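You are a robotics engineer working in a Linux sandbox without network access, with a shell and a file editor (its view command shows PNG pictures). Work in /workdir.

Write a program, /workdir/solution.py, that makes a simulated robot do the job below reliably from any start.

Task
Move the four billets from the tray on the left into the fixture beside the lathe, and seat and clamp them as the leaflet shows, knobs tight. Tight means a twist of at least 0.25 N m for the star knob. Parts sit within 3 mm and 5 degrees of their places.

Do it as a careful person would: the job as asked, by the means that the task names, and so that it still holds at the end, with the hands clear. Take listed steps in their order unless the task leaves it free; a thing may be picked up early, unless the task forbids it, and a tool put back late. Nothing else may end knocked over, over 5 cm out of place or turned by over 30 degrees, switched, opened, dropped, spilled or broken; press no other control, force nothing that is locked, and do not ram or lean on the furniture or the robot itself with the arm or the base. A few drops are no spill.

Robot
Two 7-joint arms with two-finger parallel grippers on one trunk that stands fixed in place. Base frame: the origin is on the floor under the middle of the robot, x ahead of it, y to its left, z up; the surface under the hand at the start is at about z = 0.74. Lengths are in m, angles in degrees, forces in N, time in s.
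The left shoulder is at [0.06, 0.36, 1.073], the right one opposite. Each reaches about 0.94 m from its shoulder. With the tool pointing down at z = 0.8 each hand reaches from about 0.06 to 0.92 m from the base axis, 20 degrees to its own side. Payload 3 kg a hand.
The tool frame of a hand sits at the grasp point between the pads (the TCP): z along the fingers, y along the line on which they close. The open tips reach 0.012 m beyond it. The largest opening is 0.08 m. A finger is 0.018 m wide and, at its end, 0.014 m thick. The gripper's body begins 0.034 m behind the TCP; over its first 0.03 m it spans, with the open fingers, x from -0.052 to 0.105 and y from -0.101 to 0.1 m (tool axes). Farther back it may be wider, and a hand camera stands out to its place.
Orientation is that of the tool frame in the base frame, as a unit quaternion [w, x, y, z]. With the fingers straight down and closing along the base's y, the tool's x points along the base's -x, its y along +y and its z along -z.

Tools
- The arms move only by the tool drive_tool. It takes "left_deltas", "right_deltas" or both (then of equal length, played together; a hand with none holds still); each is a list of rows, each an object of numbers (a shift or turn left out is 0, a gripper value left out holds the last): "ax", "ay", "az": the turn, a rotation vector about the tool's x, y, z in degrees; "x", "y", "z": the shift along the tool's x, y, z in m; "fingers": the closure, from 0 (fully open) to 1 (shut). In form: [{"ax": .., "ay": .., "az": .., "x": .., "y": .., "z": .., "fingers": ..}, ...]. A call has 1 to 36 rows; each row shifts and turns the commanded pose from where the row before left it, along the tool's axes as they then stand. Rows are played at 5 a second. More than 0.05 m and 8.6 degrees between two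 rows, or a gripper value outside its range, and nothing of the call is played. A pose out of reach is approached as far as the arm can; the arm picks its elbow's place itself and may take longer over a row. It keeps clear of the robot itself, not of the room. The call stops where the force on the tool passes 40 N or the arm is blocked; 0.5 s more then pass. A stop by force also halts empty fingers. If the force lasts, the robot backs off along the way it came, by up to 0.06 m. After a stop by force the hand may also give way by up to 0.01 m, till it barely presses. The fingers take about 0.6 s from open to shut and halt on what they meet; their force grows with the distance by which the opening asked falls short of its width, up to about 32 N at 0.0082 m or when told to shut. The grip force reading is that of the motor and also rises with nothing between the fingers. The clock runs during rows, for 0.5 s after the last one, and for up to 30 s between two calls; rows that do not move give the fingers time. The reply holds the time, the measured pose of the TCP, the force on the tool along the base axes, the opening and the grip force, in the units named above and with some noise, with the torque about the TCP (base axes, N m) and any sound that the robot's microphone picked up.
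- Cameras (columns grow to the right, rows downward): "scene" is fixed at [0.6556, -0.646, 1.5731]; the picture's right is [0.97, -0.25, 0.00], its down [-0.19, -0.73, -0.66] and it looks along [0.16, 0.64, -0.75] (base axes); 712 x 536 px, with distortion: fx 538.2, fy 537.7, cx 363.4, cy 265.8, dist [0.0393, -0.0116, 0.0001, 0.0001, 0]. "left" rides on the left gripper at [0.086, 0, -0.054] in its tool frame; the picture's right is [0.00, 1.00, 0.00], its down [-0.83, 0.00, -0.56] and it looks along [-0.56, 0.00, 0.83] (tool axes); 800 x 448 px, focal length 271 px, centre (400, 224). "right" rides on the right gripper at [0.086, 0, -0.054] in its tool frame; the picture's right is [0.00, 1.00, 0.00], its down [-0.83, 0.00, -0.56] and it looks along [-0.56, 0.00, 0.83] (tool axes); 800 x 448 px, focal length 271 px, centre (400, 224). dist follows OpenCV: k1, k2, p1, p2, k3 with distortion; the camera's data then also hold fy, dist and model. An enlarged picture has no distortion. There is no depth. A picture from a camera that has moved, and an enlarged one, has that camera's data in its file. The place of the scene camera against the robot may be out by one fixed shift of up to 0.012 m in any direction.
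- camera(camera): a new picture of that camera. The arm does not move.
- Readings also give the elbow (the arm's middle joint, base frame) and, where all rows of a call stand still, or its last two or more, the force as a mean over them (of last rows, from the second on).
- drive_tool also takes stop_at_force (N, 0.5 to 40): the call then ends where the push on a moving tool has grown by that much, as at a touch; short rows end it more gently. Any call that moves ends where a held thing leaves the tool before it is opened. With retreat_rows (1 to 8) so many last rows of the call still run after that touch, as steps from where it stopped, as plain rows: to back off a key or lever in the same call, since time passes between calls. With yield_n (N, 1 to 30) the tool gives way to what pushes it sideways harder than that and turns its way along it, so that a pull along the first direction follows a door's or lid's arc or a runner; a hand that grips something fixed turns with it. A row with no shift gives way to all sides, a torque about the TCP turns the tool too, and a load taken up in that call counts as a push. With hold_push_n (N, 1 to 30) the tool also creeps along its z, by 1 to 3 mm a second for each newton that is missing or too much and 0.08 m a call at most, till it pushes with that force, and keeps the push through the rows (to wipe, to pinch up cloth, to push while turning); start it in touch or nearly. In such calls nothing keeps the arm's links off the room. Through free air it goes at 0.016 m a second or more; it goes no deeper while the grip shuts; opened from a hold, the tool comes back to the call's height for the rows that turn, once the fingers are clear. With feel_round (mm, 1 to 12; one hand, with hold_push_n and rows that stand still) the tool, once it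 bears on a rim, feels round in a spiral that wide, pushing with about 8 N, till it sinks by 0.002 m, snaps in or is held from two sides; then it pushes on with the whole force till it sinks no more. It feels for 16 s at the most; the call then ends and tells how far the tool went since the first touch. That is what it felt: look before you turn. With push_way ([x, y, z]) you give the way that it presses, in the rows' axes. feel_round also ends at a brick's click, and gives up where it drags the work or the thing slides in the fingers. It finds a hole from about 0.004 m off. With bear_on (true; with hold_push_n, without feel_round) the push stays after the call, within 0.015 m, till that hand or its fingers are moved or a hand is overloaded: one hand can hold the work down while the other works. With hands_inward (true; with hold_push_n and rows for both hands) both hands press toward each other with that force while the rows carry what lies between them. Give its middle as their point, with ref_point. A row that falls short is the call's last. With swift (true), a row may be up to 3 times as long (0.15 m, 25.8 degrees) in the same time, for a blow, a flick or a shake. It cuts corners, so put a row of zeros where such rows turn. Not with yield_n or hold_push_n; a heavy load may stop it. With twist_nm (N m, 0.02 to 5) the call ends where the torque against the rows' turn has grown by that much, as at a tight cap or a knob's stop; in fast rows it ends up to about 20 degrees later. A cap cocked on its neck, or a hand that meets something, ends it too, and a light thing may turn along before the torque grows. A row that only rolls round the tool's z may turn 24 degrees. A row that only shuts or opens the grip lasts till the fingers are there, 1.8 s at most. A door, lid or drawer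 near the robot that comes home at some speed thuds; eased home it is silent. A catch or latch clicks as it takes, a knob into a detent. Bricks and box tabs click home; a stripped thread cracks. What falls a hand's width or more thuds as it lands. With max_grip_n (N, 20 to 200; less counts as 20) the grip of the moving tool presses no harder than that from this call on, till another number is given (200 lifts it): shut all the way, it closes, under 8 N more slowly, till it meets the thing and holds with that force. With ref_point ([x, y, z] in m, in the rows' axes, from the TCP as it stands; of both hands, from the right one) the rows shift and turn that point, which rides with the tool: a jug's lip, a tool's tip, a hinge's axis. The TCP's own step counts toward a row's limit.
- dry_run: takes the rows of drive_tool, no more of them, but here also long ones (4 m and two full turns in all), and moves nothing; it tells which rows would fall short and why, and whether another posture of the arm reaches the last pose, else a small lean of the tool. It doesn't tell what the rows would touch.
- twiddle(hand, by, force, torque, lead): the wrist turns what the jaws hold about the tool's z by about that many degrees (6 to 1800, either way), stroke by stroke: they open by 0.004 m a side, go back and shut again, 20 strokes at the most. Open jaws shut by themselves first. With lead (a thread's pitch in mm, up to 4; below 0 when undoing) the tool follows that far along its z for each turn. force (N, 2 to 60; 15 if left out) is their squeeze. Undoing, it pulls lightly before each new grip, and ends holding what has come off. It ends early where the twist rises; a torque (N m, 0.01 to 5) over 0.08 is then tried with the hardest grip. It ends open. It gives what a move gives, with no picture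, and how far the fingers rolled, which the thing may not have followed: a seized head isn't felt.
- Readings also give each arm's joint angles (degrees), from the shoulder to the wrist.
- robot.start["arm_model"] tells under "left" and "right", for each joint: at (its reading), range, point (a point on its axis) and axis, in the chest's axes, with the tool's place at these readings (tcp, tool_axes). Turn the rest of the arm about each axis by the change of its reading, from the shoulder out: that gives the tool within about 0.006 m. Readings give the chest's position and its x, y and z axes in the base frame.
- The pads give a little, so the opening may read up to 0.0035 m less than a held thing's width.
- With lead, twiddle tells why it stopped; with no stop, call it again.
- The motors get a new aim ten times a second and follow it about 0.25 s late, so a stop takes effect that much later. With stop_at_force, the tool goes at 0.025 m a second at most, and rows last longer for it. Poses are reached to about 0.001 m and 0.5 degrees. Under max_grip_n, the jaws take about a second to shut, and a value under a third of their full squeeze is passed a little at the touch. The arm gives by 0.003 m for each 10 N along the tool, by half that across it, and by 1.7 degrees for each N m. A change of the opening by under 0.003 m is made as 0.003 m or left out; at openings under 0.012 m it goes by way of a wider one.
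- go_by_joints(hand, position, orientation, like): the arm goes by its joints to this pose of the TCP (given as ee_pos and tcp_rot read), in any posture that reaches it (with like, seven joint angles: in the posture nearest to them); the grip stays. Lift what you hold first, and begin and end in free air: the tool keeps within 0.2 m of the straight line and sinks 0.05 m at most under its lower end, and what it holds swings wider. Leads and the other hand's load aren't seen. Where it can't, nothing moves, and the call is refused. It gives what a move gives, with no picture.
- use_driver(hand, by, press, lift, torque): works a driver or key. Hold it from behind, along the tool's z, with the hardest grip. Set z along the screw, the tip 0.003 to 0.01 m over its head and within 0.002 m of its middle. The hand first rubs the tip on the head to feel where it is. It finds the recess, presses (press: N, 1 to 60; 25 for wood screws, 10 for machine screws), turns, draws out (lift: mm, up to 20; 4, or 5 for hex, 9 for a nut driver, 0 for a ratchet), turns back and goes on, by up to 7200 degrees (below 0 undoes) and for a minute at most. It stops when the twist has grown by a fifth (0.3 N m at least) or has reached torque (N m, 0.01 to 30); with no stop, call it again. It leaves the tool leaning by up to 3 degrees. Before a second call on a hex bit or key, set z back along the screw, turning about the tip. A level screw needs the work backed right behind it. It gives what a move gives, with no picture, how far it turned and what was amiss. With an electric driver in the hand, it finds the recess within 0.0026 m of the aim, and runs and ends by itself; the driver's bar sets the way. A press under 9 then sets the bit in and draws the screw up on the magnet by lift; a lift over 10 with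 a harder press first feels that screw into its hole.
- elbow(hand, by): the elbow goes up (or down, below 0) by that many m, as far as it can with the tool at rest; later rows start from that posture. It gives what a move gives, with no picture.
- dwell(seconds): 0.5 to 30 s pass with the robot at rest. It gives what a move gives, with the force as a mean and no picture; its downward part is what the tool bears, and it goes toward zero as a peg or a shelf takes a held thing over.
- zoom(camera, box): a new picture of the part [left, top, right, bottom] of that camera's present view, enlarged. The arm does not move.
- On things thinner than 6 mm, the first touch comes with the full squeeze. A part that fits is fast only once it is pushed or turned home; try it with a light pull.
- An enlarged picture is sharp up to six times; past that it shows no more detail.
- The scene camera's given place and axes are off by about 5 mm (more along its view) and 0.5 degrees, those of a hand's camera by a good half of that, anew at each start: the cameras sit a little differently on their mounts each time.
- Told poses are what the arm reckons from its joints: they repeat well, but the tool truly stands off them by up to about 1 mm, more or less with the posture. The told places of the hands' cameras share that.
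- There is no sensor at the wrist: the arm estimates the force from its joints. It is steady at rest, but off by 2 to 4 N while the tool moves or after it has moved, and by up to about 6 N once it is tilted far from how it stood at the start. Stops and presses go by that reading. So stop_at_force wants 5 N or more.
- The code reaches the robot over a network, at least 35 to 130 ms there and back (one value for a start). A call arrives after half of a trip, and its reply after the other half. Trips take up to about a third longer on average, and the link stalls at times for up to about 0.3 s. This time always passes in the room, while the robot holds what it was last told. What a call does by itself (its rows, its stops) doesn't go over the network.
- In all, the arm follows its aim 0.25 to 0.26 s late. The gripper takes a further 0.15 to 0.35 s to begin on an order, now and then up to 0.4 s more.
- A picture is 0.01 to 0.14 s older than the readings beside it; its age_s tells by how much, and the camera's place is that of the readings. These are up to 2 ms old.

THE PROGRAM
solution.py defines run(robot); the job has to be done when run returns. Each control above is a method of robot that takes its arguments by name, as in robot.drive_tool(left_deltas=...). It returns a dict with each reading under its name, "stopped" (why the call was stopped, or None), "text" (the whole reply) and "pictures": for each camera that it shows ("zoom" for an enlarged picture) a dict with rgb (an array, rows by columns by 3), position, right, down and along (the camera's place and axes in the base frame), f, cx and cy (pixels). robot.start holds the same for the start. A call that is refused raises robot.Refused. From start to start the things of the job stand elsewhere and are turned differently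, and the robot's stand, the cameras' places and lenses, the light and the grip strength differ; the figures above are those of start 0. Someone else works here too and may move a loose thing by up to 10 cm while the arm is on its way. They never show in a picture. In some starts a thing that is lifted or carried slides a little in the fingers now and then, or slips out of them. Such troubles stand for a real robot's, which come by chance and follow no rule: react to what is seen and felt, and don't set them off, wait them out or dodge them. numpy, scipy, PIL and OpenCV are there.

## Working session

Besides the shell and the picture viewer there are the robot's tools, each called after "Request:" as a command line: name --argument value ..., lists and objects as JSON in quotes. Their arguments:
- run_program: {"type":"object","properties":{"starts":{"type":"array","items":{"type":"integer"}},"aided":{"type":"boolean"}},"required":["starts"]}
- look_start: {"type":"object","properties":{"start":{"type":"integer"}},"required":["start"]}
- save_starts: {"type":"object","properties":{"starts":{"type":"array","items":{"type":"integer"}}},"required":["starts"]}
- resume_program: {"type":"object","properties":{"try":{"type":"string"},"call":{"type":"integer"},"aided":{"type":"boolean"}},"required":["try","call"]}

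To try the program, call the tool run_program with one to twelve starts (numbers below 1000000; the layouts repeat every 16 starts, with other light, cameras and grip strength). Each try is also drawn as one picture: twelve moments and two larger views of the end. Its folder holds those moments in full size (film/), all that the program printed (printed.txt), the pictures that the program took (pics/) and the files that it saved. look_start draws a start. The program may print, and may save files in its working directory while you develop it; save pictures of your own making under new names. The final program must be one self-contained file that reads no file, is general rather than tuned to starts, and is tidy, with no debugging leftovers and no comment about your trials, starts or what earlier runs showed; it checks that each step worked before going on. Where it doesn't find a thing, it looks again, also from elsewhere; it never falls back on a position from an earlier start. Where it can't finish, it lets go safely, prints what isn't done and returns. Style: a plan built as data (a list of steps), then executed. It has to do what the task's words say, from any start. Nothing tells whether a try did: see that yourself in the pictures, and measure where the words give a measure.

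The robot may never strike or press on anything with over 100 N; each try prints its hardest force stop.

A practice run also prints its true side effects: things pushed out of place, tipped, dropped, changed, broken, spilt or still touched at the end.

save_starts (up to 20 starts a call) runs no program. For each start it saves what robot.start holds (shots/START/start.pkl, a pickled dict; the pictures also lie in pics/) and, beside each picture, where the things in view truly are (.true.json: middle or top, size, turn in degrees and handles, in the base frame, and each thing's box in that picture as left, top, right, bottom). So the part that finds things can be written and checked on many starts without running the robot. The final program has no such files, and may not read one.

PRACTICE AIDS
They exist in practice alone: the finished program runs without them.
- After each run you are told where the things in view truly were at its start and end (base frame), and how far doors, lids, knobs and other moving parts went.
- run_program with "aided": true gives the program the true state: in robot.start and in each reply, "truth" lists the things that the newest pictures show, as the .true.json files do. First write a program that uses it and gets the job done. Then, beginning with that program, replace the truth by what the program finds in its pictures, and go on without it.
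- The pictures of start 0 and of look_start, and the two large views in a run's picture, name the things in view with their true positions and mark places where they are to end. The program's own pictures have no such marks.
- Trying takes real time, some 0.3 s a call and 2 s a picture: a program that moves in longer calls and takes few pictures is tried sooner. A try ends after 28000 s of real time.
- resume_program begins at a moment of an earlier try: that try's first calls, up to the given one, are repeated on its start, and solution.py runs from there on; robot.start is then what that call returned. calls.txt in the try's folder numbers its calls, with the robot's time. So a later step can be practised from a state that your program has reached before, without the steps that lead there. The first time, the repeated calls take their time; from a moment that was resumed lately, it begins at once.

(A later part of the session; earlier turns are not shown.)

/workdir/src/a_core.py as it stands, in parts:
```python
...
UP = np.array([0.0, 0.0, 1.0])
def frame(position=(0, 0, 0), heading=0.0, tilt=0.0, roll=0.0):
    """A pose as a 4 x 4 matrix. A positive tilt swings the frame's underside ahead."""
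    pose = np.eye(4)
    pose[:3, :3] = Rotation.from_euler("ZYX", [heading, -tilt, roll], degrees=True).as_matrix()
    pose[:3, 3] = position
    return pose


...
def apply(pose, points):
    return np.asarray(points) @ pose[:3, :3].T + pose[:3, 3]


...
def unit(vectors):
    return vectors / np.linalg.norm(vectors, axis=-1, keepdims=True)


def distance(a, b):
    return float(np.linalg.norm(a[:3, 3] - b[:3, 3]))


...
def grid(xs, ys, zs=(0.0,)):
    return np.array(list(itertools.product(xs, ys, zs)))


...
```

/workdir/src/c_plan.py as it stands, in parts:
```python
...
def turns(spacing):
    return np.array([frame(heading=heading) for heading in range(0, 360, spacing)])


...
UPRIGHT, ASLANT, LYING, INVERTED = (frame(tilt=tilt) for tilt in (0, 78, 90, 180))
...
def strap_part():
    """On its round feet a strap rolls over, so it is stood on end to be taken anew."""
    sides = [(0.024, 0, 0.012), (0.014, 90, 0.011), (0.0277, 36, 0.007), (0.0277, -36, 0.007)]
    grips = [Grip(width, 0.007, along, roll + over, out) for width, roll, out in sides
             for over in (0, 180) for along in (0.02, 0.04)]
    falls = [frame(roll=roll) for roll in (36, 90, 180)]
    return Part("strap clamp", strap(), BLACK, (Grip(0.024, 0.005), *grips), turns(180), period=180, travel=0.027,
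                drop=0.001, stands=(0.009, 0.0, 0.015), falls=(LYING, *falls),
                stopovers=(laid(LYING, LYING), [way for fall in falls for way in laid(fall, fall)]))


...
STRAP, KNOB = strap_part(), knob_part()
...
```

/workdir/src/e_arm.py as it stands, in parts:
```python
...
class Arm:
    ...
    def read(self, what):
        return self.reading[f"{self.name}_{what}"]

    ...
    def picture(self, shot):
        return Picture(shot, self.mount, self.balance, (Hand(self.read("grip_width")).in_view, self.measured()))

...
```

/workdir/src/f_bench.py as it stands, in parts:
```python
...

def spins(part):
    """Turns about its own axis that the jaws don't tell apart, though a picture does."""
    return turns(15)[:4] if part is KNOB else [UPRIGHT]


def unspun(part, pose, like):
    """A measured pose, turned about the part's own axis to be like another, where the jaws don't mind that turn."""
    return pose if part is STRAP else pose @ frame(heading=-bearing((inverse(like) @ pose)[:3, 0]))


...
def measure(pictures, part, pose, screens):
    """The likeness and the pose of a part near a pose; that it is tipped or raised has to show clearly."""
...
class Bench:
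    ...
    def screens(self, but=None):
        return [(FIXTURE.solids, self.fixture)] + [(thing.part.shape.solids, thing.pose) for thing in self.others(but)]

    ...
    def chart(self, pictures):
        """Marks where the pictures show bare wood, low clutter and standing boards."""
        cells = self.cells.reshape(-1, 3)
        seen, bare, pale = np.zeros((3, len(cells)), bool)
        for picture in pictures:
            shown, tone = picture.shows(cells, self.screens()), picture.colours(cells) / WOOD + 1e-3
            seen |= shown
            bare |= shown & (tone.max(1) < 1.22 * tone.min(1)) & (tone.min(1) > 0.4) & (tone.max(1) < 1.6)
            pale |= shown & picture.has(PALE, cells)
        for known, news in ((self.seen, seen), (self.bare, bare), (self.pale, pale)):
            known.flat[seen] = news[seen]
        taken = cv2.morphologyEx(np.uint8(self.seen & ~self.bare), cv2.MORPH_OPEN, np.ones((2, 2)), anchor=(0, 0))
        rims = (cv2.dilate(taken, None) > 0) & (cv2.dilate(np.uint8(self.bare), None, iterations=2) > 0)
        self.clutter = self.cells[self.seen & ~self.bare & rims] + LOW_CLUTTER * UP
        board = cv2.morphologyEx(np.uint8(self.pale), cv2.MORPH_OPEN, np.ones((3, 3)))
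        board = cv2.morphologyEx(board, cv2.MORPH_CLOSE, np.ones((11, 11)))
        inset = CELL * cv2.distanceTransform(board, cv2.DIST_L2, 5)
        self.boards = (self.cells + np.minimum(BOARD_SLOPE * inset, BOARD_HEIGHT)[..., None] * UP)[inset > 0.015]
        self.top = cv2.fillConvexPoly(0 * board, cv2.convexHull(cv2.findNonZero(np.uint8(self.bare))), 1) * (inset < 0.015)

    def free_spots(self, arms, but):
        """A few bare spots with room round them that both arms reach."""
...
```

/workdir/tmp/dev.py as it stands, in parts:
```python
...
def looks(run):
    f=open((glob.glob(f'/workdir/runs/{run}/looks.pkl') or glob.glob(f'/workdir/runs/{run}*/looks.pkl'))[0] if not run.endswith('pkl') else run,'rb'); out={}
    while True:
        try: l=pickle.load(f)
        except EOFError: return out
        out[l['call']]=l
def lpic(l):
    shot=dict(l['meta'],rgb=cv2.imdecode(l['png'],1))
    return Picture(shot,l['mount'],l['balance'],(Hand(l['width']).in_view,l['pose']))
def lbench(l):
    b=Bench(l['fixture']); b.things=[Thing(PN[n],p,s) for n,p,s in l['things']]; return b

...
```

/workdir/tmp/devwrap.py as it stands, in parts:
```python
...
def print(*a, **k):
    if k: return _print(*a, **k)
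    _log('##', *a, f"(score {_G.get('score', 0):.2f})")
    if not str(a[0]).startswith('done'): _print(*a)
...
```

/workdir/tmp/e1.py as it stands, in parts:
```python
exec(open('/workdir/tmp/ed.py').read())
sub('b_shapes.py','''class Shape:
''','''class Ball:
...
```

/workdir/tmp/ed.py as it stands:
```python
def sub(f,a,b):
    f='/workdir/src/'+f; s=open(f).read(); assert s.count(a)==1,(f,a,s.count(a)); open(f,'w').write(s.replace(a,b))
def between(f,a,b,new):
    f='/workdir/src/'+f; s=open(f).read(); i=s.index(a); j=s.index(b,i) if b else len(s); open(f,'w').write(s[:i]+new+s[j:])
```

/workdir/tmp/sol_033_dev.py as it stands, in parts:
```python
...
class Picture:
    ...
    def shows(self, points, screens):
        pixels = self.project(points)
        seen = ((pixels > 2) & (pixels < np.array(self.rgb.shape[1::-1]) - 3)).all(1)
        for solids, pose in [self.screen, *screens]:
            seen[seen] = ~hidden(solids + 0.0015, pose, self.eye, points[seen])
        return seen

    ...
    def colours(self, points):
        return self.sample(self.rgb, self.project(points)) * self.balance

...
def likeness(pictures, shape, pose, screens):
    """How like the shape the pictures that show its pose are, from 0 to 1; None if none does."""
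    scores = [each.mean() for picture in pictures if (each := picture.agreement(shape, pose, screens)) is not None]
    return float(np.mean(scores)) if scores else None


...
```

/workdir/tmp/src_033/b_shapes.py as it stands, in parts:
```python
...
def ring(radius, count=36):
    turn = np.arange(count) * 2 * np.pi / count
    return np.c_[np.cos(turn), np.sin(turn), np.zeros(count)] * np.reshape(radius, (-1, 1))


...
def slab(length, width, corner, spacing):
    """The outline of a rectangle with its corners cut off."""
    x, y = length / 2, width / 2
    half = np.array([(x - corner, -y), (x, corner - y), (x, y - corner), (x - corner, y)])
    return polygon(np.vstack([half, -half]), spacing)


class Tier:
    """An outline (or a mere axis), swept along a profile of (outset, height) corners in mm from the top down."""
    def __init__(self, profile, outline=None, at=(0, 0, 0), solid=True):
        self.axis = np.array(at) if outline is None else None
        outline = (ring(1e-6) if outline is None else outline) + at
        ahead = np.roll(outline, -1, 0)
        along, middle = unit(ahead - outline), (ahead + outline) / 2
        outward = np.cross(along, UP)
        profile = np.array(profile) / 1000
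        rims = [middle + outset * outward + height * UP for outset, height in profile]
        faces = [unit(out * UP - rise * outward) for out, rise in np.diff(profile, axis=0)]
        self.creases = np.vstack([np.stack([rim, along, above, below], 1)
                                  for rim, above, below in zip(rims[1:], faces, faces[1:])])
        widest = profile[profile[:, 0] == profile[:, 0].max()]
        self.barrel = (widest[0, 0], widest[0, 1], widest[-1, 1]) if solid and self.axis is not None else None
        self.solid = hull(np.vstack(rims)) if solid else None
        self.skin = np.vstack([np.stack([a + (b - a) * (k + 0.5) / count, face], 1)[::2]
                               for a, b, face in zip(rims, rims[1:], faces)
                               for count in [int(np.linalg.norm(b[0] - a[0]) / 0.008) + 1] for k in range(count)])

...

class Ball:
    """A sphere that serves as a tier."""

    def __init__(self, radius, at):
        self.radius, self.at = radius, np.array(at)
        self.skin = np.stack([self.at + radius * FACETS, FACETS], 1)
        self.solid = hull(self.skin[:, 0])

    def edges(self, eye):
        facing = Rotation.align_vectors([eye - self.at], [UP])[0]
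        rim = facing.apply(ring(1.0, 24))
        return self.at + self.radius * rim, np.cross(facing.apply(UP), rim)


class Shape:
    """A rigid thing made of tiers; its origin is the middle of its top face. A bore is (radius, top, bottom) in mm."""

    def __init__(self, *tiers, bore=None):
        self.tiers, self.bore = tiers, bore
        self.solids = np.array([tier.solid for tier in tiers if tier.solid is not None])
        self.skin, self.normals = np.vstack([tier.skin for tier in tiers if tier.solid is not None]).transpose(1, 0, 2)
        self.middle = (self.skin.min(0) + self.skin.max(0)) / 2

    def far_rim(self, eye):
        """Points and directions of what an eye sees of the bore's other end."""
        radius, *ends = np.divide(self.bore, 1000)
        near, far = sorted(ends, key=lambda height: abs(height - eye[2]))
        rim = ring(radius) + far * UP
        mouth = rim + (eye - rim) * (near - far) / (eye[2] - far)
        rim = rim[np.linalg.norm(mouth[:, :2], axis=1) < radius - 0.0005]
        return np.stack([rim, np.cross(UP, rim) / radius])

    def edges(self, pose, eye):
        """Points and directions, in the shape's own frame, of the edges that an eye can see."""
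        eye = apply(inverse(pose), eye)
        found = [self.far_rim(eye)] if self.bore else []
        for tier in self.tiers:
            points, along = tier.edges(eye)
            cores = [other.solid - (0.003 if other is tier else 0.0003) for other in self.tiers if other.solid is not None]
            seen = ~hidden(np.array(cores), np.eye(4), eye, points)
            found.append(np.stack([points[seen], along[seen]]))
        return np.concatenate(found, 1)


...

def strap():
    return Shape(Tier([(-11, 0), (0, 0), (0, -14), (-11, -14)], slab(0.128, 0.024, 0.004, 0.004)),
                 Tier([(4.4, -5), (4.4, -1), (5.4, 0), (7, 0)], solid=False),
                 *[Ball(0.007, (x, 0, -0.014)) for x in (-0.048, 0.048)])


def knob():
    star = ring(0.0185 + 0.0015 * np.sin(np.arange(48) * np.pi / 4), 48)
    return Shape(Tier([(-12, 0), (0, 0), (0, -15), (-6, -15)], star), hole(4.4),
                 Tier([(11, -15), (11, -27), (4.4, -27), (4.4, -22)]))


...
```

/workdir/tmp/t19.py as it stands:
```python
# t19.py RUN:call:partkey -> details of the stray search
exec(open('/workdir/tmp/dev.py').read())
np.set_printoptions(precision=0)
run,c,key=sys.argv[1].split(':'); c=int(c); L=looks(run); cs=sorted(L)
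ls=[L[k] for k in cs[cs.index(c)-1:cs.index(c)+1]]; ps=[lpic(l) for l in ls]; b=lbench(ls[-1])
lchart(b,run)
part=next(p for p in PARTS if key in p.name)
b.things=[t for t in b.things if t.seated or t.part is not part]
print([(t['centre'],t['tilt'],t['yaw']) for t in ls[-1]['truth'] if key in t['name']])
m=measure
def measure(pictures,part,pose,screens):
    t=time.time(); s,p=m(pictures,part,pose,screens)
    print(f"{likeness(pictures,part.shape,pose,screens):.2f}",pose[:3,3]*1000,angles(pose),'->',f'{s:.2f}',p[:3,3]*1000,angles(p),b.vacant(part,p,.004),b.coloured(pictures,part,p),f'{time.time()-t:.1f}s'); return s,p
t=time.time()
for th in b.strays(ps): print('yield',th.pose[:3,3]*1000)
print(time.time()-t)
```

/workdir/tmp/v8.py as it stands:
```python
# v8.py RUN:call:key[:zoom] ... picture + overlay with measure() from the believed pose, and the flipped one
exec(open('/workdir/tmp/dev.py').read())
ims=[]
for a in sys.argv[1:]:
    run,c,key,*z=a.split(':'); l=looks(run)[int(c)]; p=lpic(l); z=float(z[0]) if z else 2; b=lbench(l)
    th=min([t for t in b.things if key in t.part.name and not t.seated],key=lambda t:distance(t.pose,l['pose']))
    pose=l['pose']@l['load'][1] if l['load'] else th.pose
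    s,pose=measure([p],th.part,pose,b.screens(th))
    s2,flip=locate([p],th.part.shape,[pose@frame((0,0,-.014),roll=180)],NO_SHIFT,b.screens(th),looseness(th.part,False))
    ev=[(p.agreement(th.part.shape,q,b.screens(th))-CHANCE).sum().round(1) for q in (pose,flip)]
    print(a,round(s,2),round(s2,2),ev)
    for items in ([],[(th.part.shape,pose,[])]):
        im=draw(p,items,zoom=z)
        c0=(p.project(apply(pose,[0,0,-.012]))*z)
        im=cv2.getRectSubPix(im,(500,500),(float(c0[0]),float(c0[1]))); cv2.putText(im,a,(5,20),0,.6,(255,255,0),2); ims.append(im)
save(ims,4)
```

View /workdir/tmp/a.png

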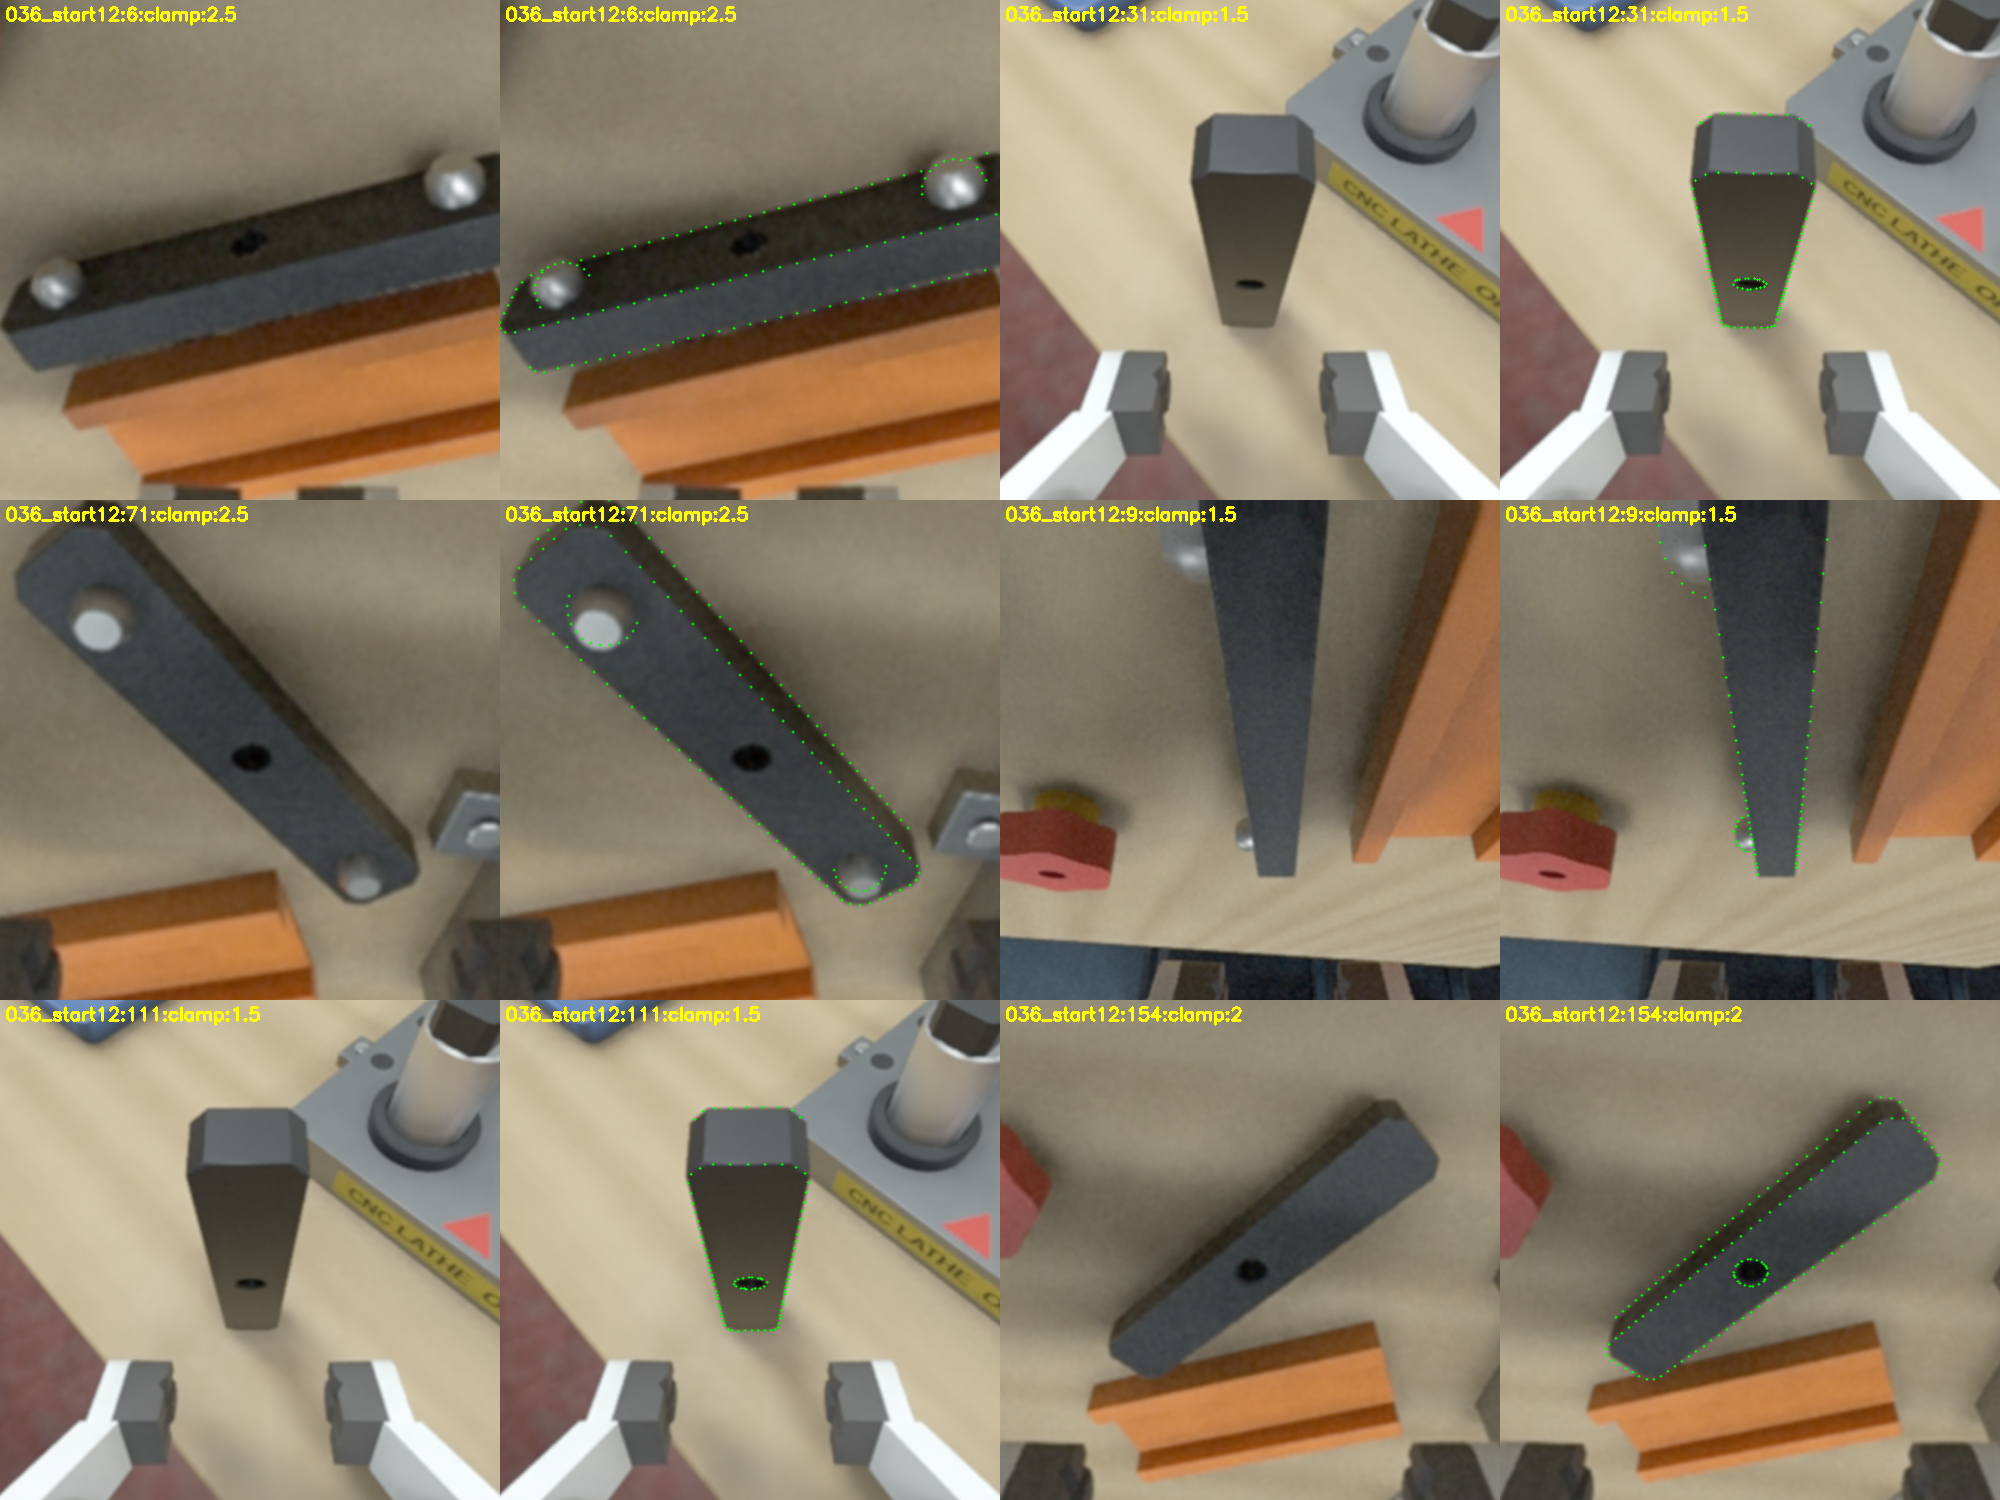

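```bash
cd /workdir; python - <<'E'
exec(open('tmp/ed.py').read())
between('b_shapes.py','class Ball:','class Shape','')
between('b_shapes.py','def strap():','def knob','''def strap():
    foot = [(0, -14), (7, -14), (7, -17.5), (4.5, -21), (0, -21)]
    return Shape(Tier([(-11, 0), (0, 0), (0, -14), (-11, -14)], slab(0.128, 0.024, 0.004, 0.004)),
                 Tier([(7, -14), (4.5, -14), (4.5, 0), (7, 0)], solid=False),
                 *[Tier(foot, at=(x, 0, 0)) for x in (-0.048, 0.048)])


''')
between('f_bench.py','def spins(','def unspun','''def spins(part):
    """Turns of a part that the jaws don't tell apart, though a picture does."""
    return {KNOB: turns(15)[:4], STRAP: [UPRIGHT, frame((0, 0, -0.014), roll=180)]}.get(part, [UPRIGHT])


''')
sub('f_bench.py','''        self.top = cv2.fillConvexPoly(0 * board, cv2.convexHull(cv2.findNonZero(np.uint8(self.bare))), 1) * (inset < 0.015)
''','''        top = cv2.fillConvexPoly(0 * board, cv2.convexHull(cv2.findNonZero(np.uint8(self.bare))), 1)
        self.top = cv2.erode(top, None, iterations=2, borderValue=0) * (inset < 0.015)
''')
E
python tmp/v8.py 036_start12:6:clamp:2.5 036_start12:31:clamp:1.5 036_start12:71:clamp:2.5 036_start12:9:clamp:1.5 036_start12:17:clamp:1.5 036_start12:39:clamp:1.5 036_start12:81:clamp:1.5 036_start12:164:clamp:1.5; python tmp/t19.py 036_start12:231:clamp; cat tmp/t13.py tmp/t14.py
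```

```text
036_start12:6:clamp:2.5 0.66 0.78 [np.float32(69.5), np.float32(61.0)]
036_start12:31:clamp:1.5 0.91 0.5 [np.float32(50.8), np.float32(26.8)]
036_start12:71:clamp:2.5 0.72 0.86 [np.float32(94.2), np.float32(70.9)]
036_start12:9:clamp:1.5 0.59 0.66 [np.float32(25.4), np.float32(25.6)]
036_start12:17:clamp:1.5 0.71 0.64 [np.float32(17.8), np.float32(18.4)]
036_start12:39:clamp:1.5 0.67 0.51 [np.float32(20.5), np.float32(12.4)]
036_start12:81:clamp:1.5 0.62 0.89 [np.float32(54.6), np.float32(45.1)]
036_start12:164:clamp:1.5 0.8 0.4 [np.float32(40.3), np.float32(10.1)]
[([0.734, -0.183, 0.752], 90, -110.0), ([0.78, 0.0, 0.83], 0, -90.0)]
0.55 [961. -82. 760.] [78.  0. 36.] -> 0.56 [950. -73. 748.] [  78.    2. -144.] True False 0.8s
0.27 [795.   7. 790.] [84.  0. 36.] -> 0.71 [785.   9. 755.] [ 101.  -15. -157.] False True 0.5s
0.55 [965. -83. 760.] [72.  0. 36.] -> 0.57 [954. -71. 747.] [  72.   -1. -142.] True False 0.8s
0.55 [958. -95. 760.] [72.  0. 36.] -> 0.57 [955. -92. 759.] [70. -3. 37.] True False 0.8s
0.01 [819.  27. 835.] [144.  90.   0.] -> 0.13 [798.  43. 837.] [  2.  89. -34.] True True 0.5s
0.02 [820.  28. 835.] [150.  90.   0.] -> 0.17 [812.  37. 834.] [158.  76. -10.] True True 0.5s
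0.25 [797.  15. 790.] [84.  0. 36.] -> 0.61 [800.  25. 788.] [100.  -9.  28.] True True 0.5s
0.57 [ 735. -188.  753.] [-6.  0. 90.] -> 0.70 [ 734. -187.  753.] [-8. -2. 91.] True True 0.8s
0.01 [819.  25. 835.] [138.  90.   0.] -> 0.26 [786.  47. 845.] [ 137.   82. -166.] True True 0.5s
0.65 [ 734. -188.  753.] [-12.   0.  90.] -> 0.70 [ 734. -187.  752.] [-9. -1. 91.] True True 0.8s
0.59 [ 733. -186.  760.] [-12.   0.  36.] -> 0.63 [ 735. -183.  757.] [-9. -1. 33.] True True 0.9s
0.49 [ 733. -178.  760.] [168.   0.  36.] -> 0.60 [ 735. -177.  758.] [171.   0.  30.] True True 0.9s
0.36 [ 752. -169.  753.] [ 0.  0. 90.] -> 0.55 [ 760. -174.  763.] [ -2.   2. 101.] False True 0.6s
0.44 [ 760. -171.  753.] [ 0.  0. 90.] -> 0.58 [ 768. -167.  757.] [ -1.   1. 115.] False True 0.6s
0.52 [ 734. -184.  760.] [168.   0.   0.] -> 0.64 [ 735. -183.  757.] [171.   1. -32.] True True 0.9s
0.45 [ 725. -188.  753.] [-6.  0. 90.] -> 0.70 [ 734. -187.  752.] [-9. -1. 91.] True True 0.9s
yield [ 734. -187.  752.]
yield [ 734. -187.  753.]
yield [ 734. -187.  752.]
yield [ 735. -183.  757.]
yield [ 735. -183.  757.]
yield [800.  25. 788.]
yield [ 735. -177.  758.]
51.423675537109375
# hold checks offline
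exec(open('/workdir/tmp/dev.py').read())
np.set_printoptions(precision=1)
rows=[]
for run in sorted(glob.glob('/workdir/runs/027*')):
    for c,l in looks(run.split('/')[-1]).items():
        if not l['load']: continue
        p=lpic(l); b=lbench(l); part=PN[l['load'][0]]; held=l['load'][1]; hand=l['pose']
        ts=[t for t in l['truth'] if t['name']==part.name]
        mid=(part.shape.skin.min(0)+part.shape.skin.max(0))/2
        t=min(ts,key=lambda t:np.linalg.norm(t['centre']-apply(hand@held,mid)))
        screens=[(FIXTURE.solids,b.fixture)]+[(x.part.shape.solids,x.pose) for x in b.things if x.seated]
        poses=[hand@frame(tilt=tilt)@held@spin for tilt in steps(30,3) for spin in spins(part)]
        slides=np.arange(-0.004,0.012,0.0005)[:,None]*-hand[2,:3]
        s,pose=locate([p],part.shape,poses,slides,screens,HOLD_SPREAD,hand[:3,:3])
        e=(apply(pose,mid)-t['centre'])*1000; e0=(apply(hand@held,mid)-t['centre'])*1000
        d=turn_of(inverse(hand)@unspun(part,pose,hand@held)@inverse(held))
        rows.append((part.name,e,e0,lean(pose)-t['tilt']))
        if abs(d).max()>1.5 or np.abs(e).max()>2 or abs(lean(pose)-t['tilt'])>2: print(run[-7:],c,part.name,f'{s:.2f} err',e,'prior',e0,'turn',d,f'lean {lean(pose):.1f} true',t['tilt'], 'handtilt', round(angles(hand)[1]))
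for n in PN:
    r=[x for x in rows if x[0]==n]; E=np.array([x[1] for x in r]); E0=np.array([x[2] for x in r])
    print(n,len(r),'rms',np.sqrt((E**2).mean(0)),'prior rms',np.sqrt((E0**2).mean(0)))
# check_on / is_at offline
exec(open('/workdir/tmp/dev.py').read())
import re
np.set_printoptions(precision=1)
M=[];S=[];t0=time.time()
for run in sorted(glob.glob('/workdir/runs/027*')):
    L=looks(run.split('/')[-1]); tr=open(run+'/trace.txt').read()
    isat={int(c) for c in re.findall(r'\[(\d+) [^\]]*\]\s+is_at',tr)}
    for c,x in re.findall(r'\[(\d+) [^\]]*\]\s+on \S+ \[([^\]]*)\]',tr):
        c=int(c); l=L[c]; p=lpic(l); b=lbench(l); at=np.array(x.split(),float)/1000
        th=min(b.things,key=lambda t:np.linalg.norm(t.pose[:3,3]-at)); part=th.part; sc=b.screens(th); pose=th.pose
        t=min([t for t in l['truth'] if t['name']==part.name],key=lambda t:np.linalg.norm(t['centre']-at))
        plain = locate([p], part.shape, pose @ spins(part), grid(*[steps(0.008, 0.001)] * 2), sc, looseness(part, level=lean(pose) < 0.5))
        free = locate([p], part.shape, tipped(part, pose), grid(*[steps(0.008, 0.002)] * 2, np.arange(-3, 13, 3) / 1000), sc, looseness(part, level=False))
        err=lambda q:f"{(apply(q,part.shape.middle)-t['centre'])*1000} {lean(q):.0f}"
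        M.append(free[0]-plain[0]); note=''
        if c in isat:
            tight=lambda q:locate([p],part.shape,q@spins(part),np.zeros((1,3)),sc,[.002]*3+[2,2,2 if part is STRAP else 8])[0]
            best=max(plain[0],free[0])
            a=[tight(q)-best for q in (pose,raised(pose,-.004),pose@frame(tilt=6),pose@frame(roll=6),moved(pose,(.004,0,0)))]
            S.append((part.name,a))
            if a[0]<-.04: note=f'seat {a[0]:.2f}'
        if M[-1]>.04 or note or np.abs(apply(plain[1],part.shape.middle)-t['centre']).max()>.0027: print(run[-7:],c,part.name,c in isat,f'plain {plain[0]:.2f}',err(plain[1]),f'free {free[0]:.2f}',err(free[1]),'true',t['tilt'],note)
print(len(M),np.percentile(M,[5,50,90,99])*100,time.time()-t0)
for n in PN:
    a=np.array([x[1] for x in S if x[0]==n])*100; print(n,'seat min',a[:,0].min().round(),'wrong median',np.median(a[:,1:],0),'max',a[:,1:].max(0))
```

View /workdir/tmp/a.png

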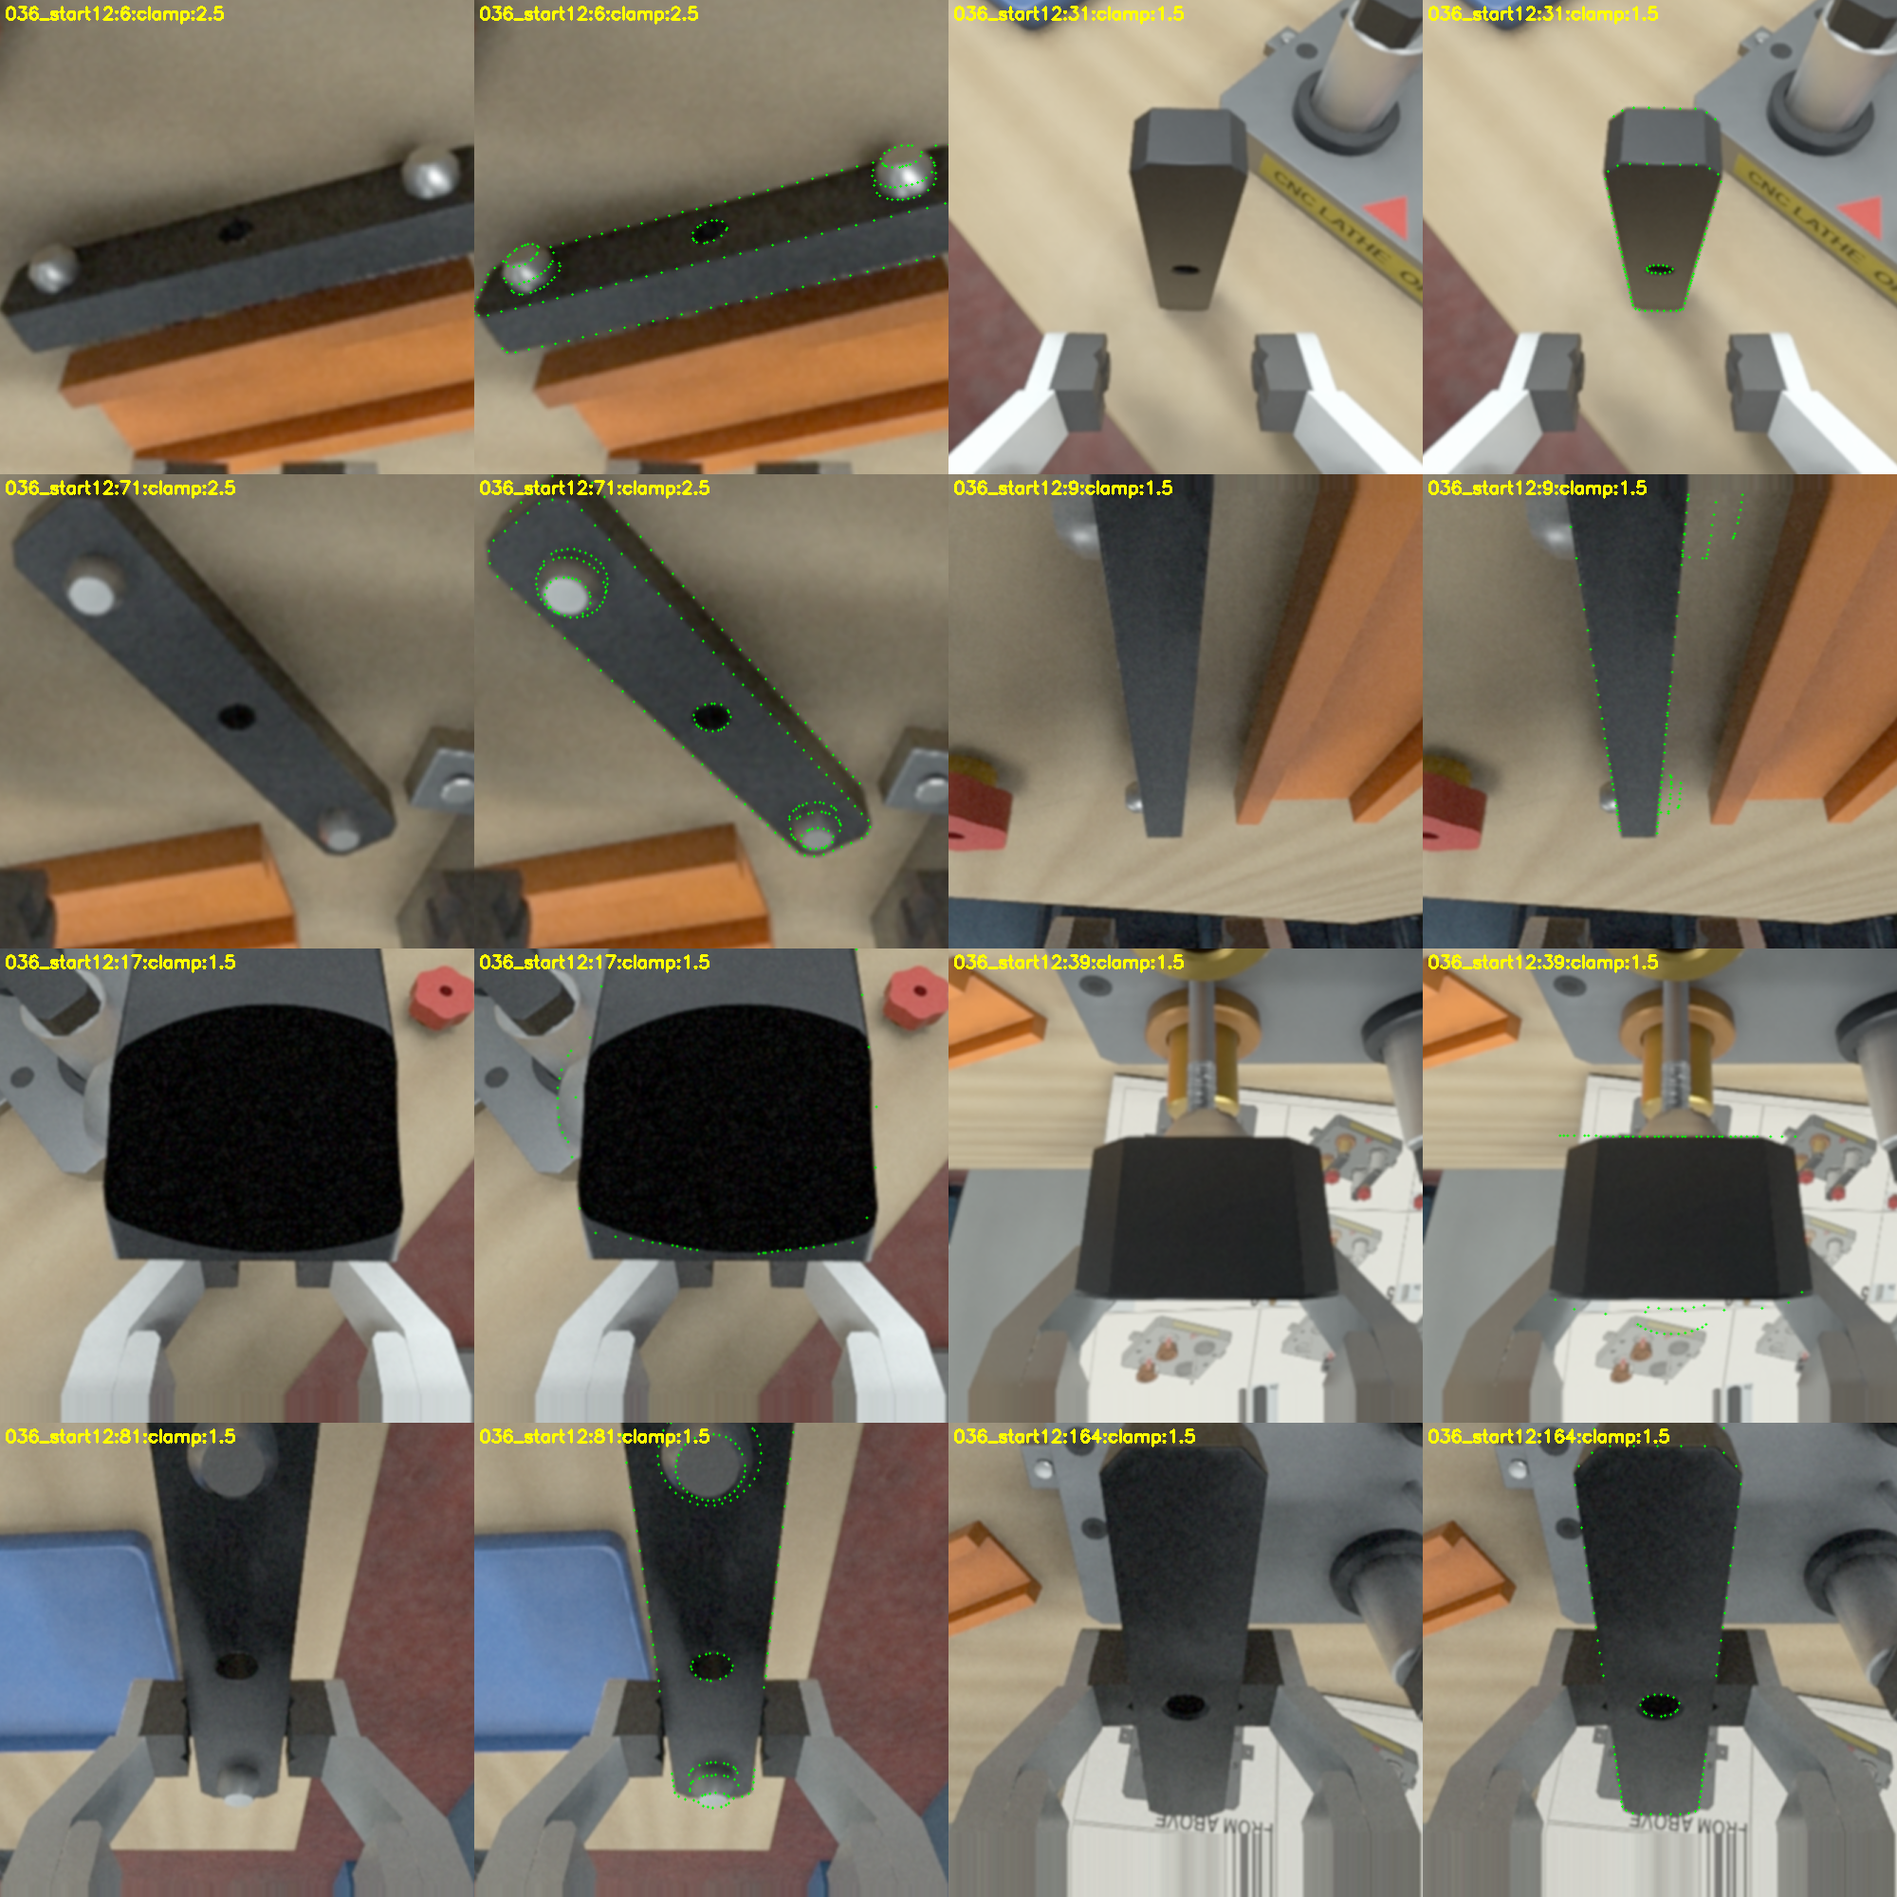

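```bash
cd /workdir; python - <<'E'
exec(open('tmp/ed.py').read())
between('b_shapes.py','def strap():','def knob','''FEET = grid((-0.048, 0.048), [0])


def strap():
    return Shape(Tier([(-11, 0), (0, 0), (0, -14), (-11, -14)], slab(0.128, 0.024, 0.004, 0.004)),
                 Tier([(7, -14), (4.5, -14), (4.5, 0), (7, 0)], solid=False),
                 *[Tier([(0, -14), (7, -14), (4.5, -21)], at=at) for at in FEET])


''')
sub('b_shapes.py','if solid and self.axis is not None else None','if solid and self.axis is not None and len(widest) > 1 else None')
between('f_bench.py','def spins(','def unspun','''def spins(part):
    """Turns about its own axis that the jaws don't tell apart, though a picture does."""
    return turns(15)[:4] if part is KNOB else [UPRIGHT]


def right_way_up(pictures, pose, screens):
    """A strap's pose or the overturned one, whichever has its feet where the pictures are brighter than the bar."""
    def shine(pose, picture):
        feet, bar = (apply(pose, np.vstack([at + ring(0.002, 6) for at in FEET * share]) - depth * UP)
                     for share, depth in ((1, 0.017), (0.5, 0.014)))
        facing = max(unit(pose[:3, 3] - picture.eye) @ pose[:3, 2] - 0.2, 0)
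        gain = np.log(picture.colours(feet).mean(1) + 0.02) - np.log(picture.colours(bar).mean(1) + 0.02)
        return facing * ((gain - 0.3) * picture.shows(feet, screens) * picture.shows(bar, screens)).sum()

    return max((pose, pose @ frame((0, 0, -0.014), roll=180)), key=lambda pose: sum(shine(pose, each) for each in pictures))


''')
sub('c_plan.py','(0.0277, 36, 0.007), (0.0277, -36, 0.007)','(0.027, 42, 0.007), (0.027, -42, 0.007)')
sub('c_plan.py','(36, 90, 180)','(42, 90, 180)')
E
cat > tmp/t20.py <<'E'
# shine values for straps in logged pictures
exec(open('/workdir/tmp/dev.py').read())
def shine(pose, picture,screens):
        feet, bar = (apply(pose, np.vstack([at + ring(0.002, 6) for at in FEET * share]) - depth * UP)
                     for share, depth in ((1, 0.017), (0.5, 0.014)))
        facing = max(unit(pose[:3, 3] - picture.eye) @ pose[:3, 2] - 0.2, 0)
        gain = np.log(picture.colours(feet).mean(1) + 0.02) - np.log(picture.colours(bar).mean(1) + 0.02)
        ok=picture.shows(feet, screens) * picture.shows(bar, screens)
        return f'{facing:.2f}:{gain[ok].mean():.2f}' if facing and ok.any() else '-'
L=looks('036_start12'); cs=sorted(L)
for c in (6,71,154,195):
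    ls=[L[k] for k in cs[cs.index(c)-2:cs.index(c)+2]]; ps=[lpic(l) for l in ls]; b=lbench(ls[-1]); th=next(t for t in b.things if t.part is STRAP and not t.seated)
    s,pose=measure(ps,STRAP,th.pose,b.screens(th))
    print(c,[round(likeness([p],STRAP.shape,pose,b.screens(th)),2) for p in ps],'right',[shine(pose,p,b.screens(th)) for p in ps],'flipped',[shine(pose@frame((0,0,-.014),roll=180),p,b.screens(th)) for p in ps])
for run in sorted(glob.glob('/workdir/runs/033*')):
    out=[]
    for c,l in list(looks(run.split('/')[-1]).items())[14:]:
        b=lbench(l); p=lpic(l)
        for th in b.things:
            if th.part is STRAP and not l['load'] and distance(th.pose,l['pose'])<.3:
                o=shine(th.pose@frame((0,0,-.014),roll=180),p,b.screens(th))
                if o!='-': out.append(float(o.split(':')[1]))
    print(run[-8:],len(out),np.percentile(out,[0,50,90,100]))
E
python tmp/t20.py;  python tmp/t19.py 036_start12:231:clamp
```

```text
6 [0.71, 0.72, 0.8, 0.84] right ['0.16:1.73', '0.11:1.64', '0.39:1.96', '-'] flipped ['-', '-', '-', '-']
71 [0.73, 0.74, 0.72, 0.78] right ['0.73:0.93', '0.61:0.79', '0.59:1.01', '0.67:0.81'] flipped ['-', '-', '-', '-']
154 [0.81, 0.86, 0.84, 0.9] right ['-', '-', '-', '-'] flipped ['0.77:-0.05', '0.75:0.05', '0.62:0.22', '0.59:0.37']
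195 [0.88, 0.87, 0.81, 0.86] right ['-', '-', '-', '-'] flipped ['0.75:-0.07', '0.72:-0.04', '0.61:0.25', '0.60:-0.07']
start100 18 [-0.16  0.06  0.24  0.33]
start101 25 [-0.11  0.    0.22  0.33]
start102 27 [-0.15  0.05  0.35  0.48]
start103 18 [-0.29  0.01  0.13  0.3 ]
start104 24 [-0.53  0.06  0.25  0.29]
start105 22 [-0.09  0.07  0.27  0.41]
_start96 23 [-0.09  0.07  0.22  0.51]
_start97 23 [-0.12  0.1   0.25  0.3 ]
_start98 21 [-0.08  0.04  0.32  0.49]
_start99 19 [-0.08  0.08  0.21  0.26]
[([0.734, -0.183, 0.752], 90, -110.0), ([0.78, 0.0, 0.83], 0, -90.0)]
0.27 [795.   7. 788.] [84.  0. 42.] -> 0.52 [799.  18. 791.] [ 94. -12.  25.] True True 0.2s
0.66 [ 734. -188.  753.] [-12.   0.  90.] -> 0.73 [ 734. -187.  753.] [-8. -2. 92.] True True 0.4s
0.29 [797.  15. 788.] [84.  0. 42.] -> 0.49 [798.  22. 790.] [ 94. -11.  27.] True True 0.2s
0.70 [ 950. -627.  758.] [ 0.  0. 42.] -> 0.68 [ 956. -628.  759.] [-7. -6. 37.] True True 0.3s
0.69 [ 942. -627.  758.] [ 0.  0. 42.] -> 0.65 [ 951. -627.  759.] [-4. -3. 37.] True True 0.3s
0.20 [794.   5. 783.] [84.  0. 90.] -> 0.30 [793.  -7. 783.] [60.  0. 90.] True True 0.2s
0.68 [ 928. -627.  758.] [ 0.  0. 42.] -> 0.71 [ 921. -627.  759.] [ 1.  1. 38.] True True 0.3s
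0.39 [966. -65. 753.] [-102.    0.   90.] -> 0.52 [960. -72. 751.] [-100.   -4.  106.] True True 0.3s
0.59 [1001.   36.  753.] [-114.    0.   90.] -> 0.72 [993.  45. 749.] [-115.   -4.  103.] False False 0.3s
0.57 [997.  24. 753.] [-114.    0.   90.] -> 0.60 [999.  27. 750.] [-116.    8.   91.] False False 0.3s
0.17 [782.  14. 783.] [-90.   0.  90.] -> 0.20 [789.   7. 783.] [-90.   0.  90.] True True 0.2s
0.68 [ 908. -627.  758.] [ 0.  0. 42.] -> 0.65 [ 916. -628.  758.] [-0.  0. 38.] True True 0.3s
0.62 [ 736. -173.  753.] [168.   0.  90.] -> 0.70 [ 736. -174.  753.] [172.   2.  88.] True True 0.4s
0.67 [ 920. -627.  758.] [ 0.  0. 42.] -> 0.70 [ 924. -627.  759.] [-0. -0. 38.] True True 0.3s
0.60 [ 733. -187.  753.] [-6.  0. 90.] -> 0.73 [ 734. -187.  752.] [-9. -1. 91.] True True 0.4s
0.19 [778.   6. 783.] [-90.   0.  90.] -> 0.21 [786.  -0. 784.] [-87.  -4.  96.] True True 0.2s
yield [ 734. -187.  753.]
yield [ 734. -187.  752.]
yield [ 921. -627.  759.]
yield [ 924. -627.  759.]
yield [ 736. -174.  753.]
yield [ 956. -628.  759.]
yield [ 951. -627.  759.]
yield [ 916. -628.  758.]
39.58253765106201
```

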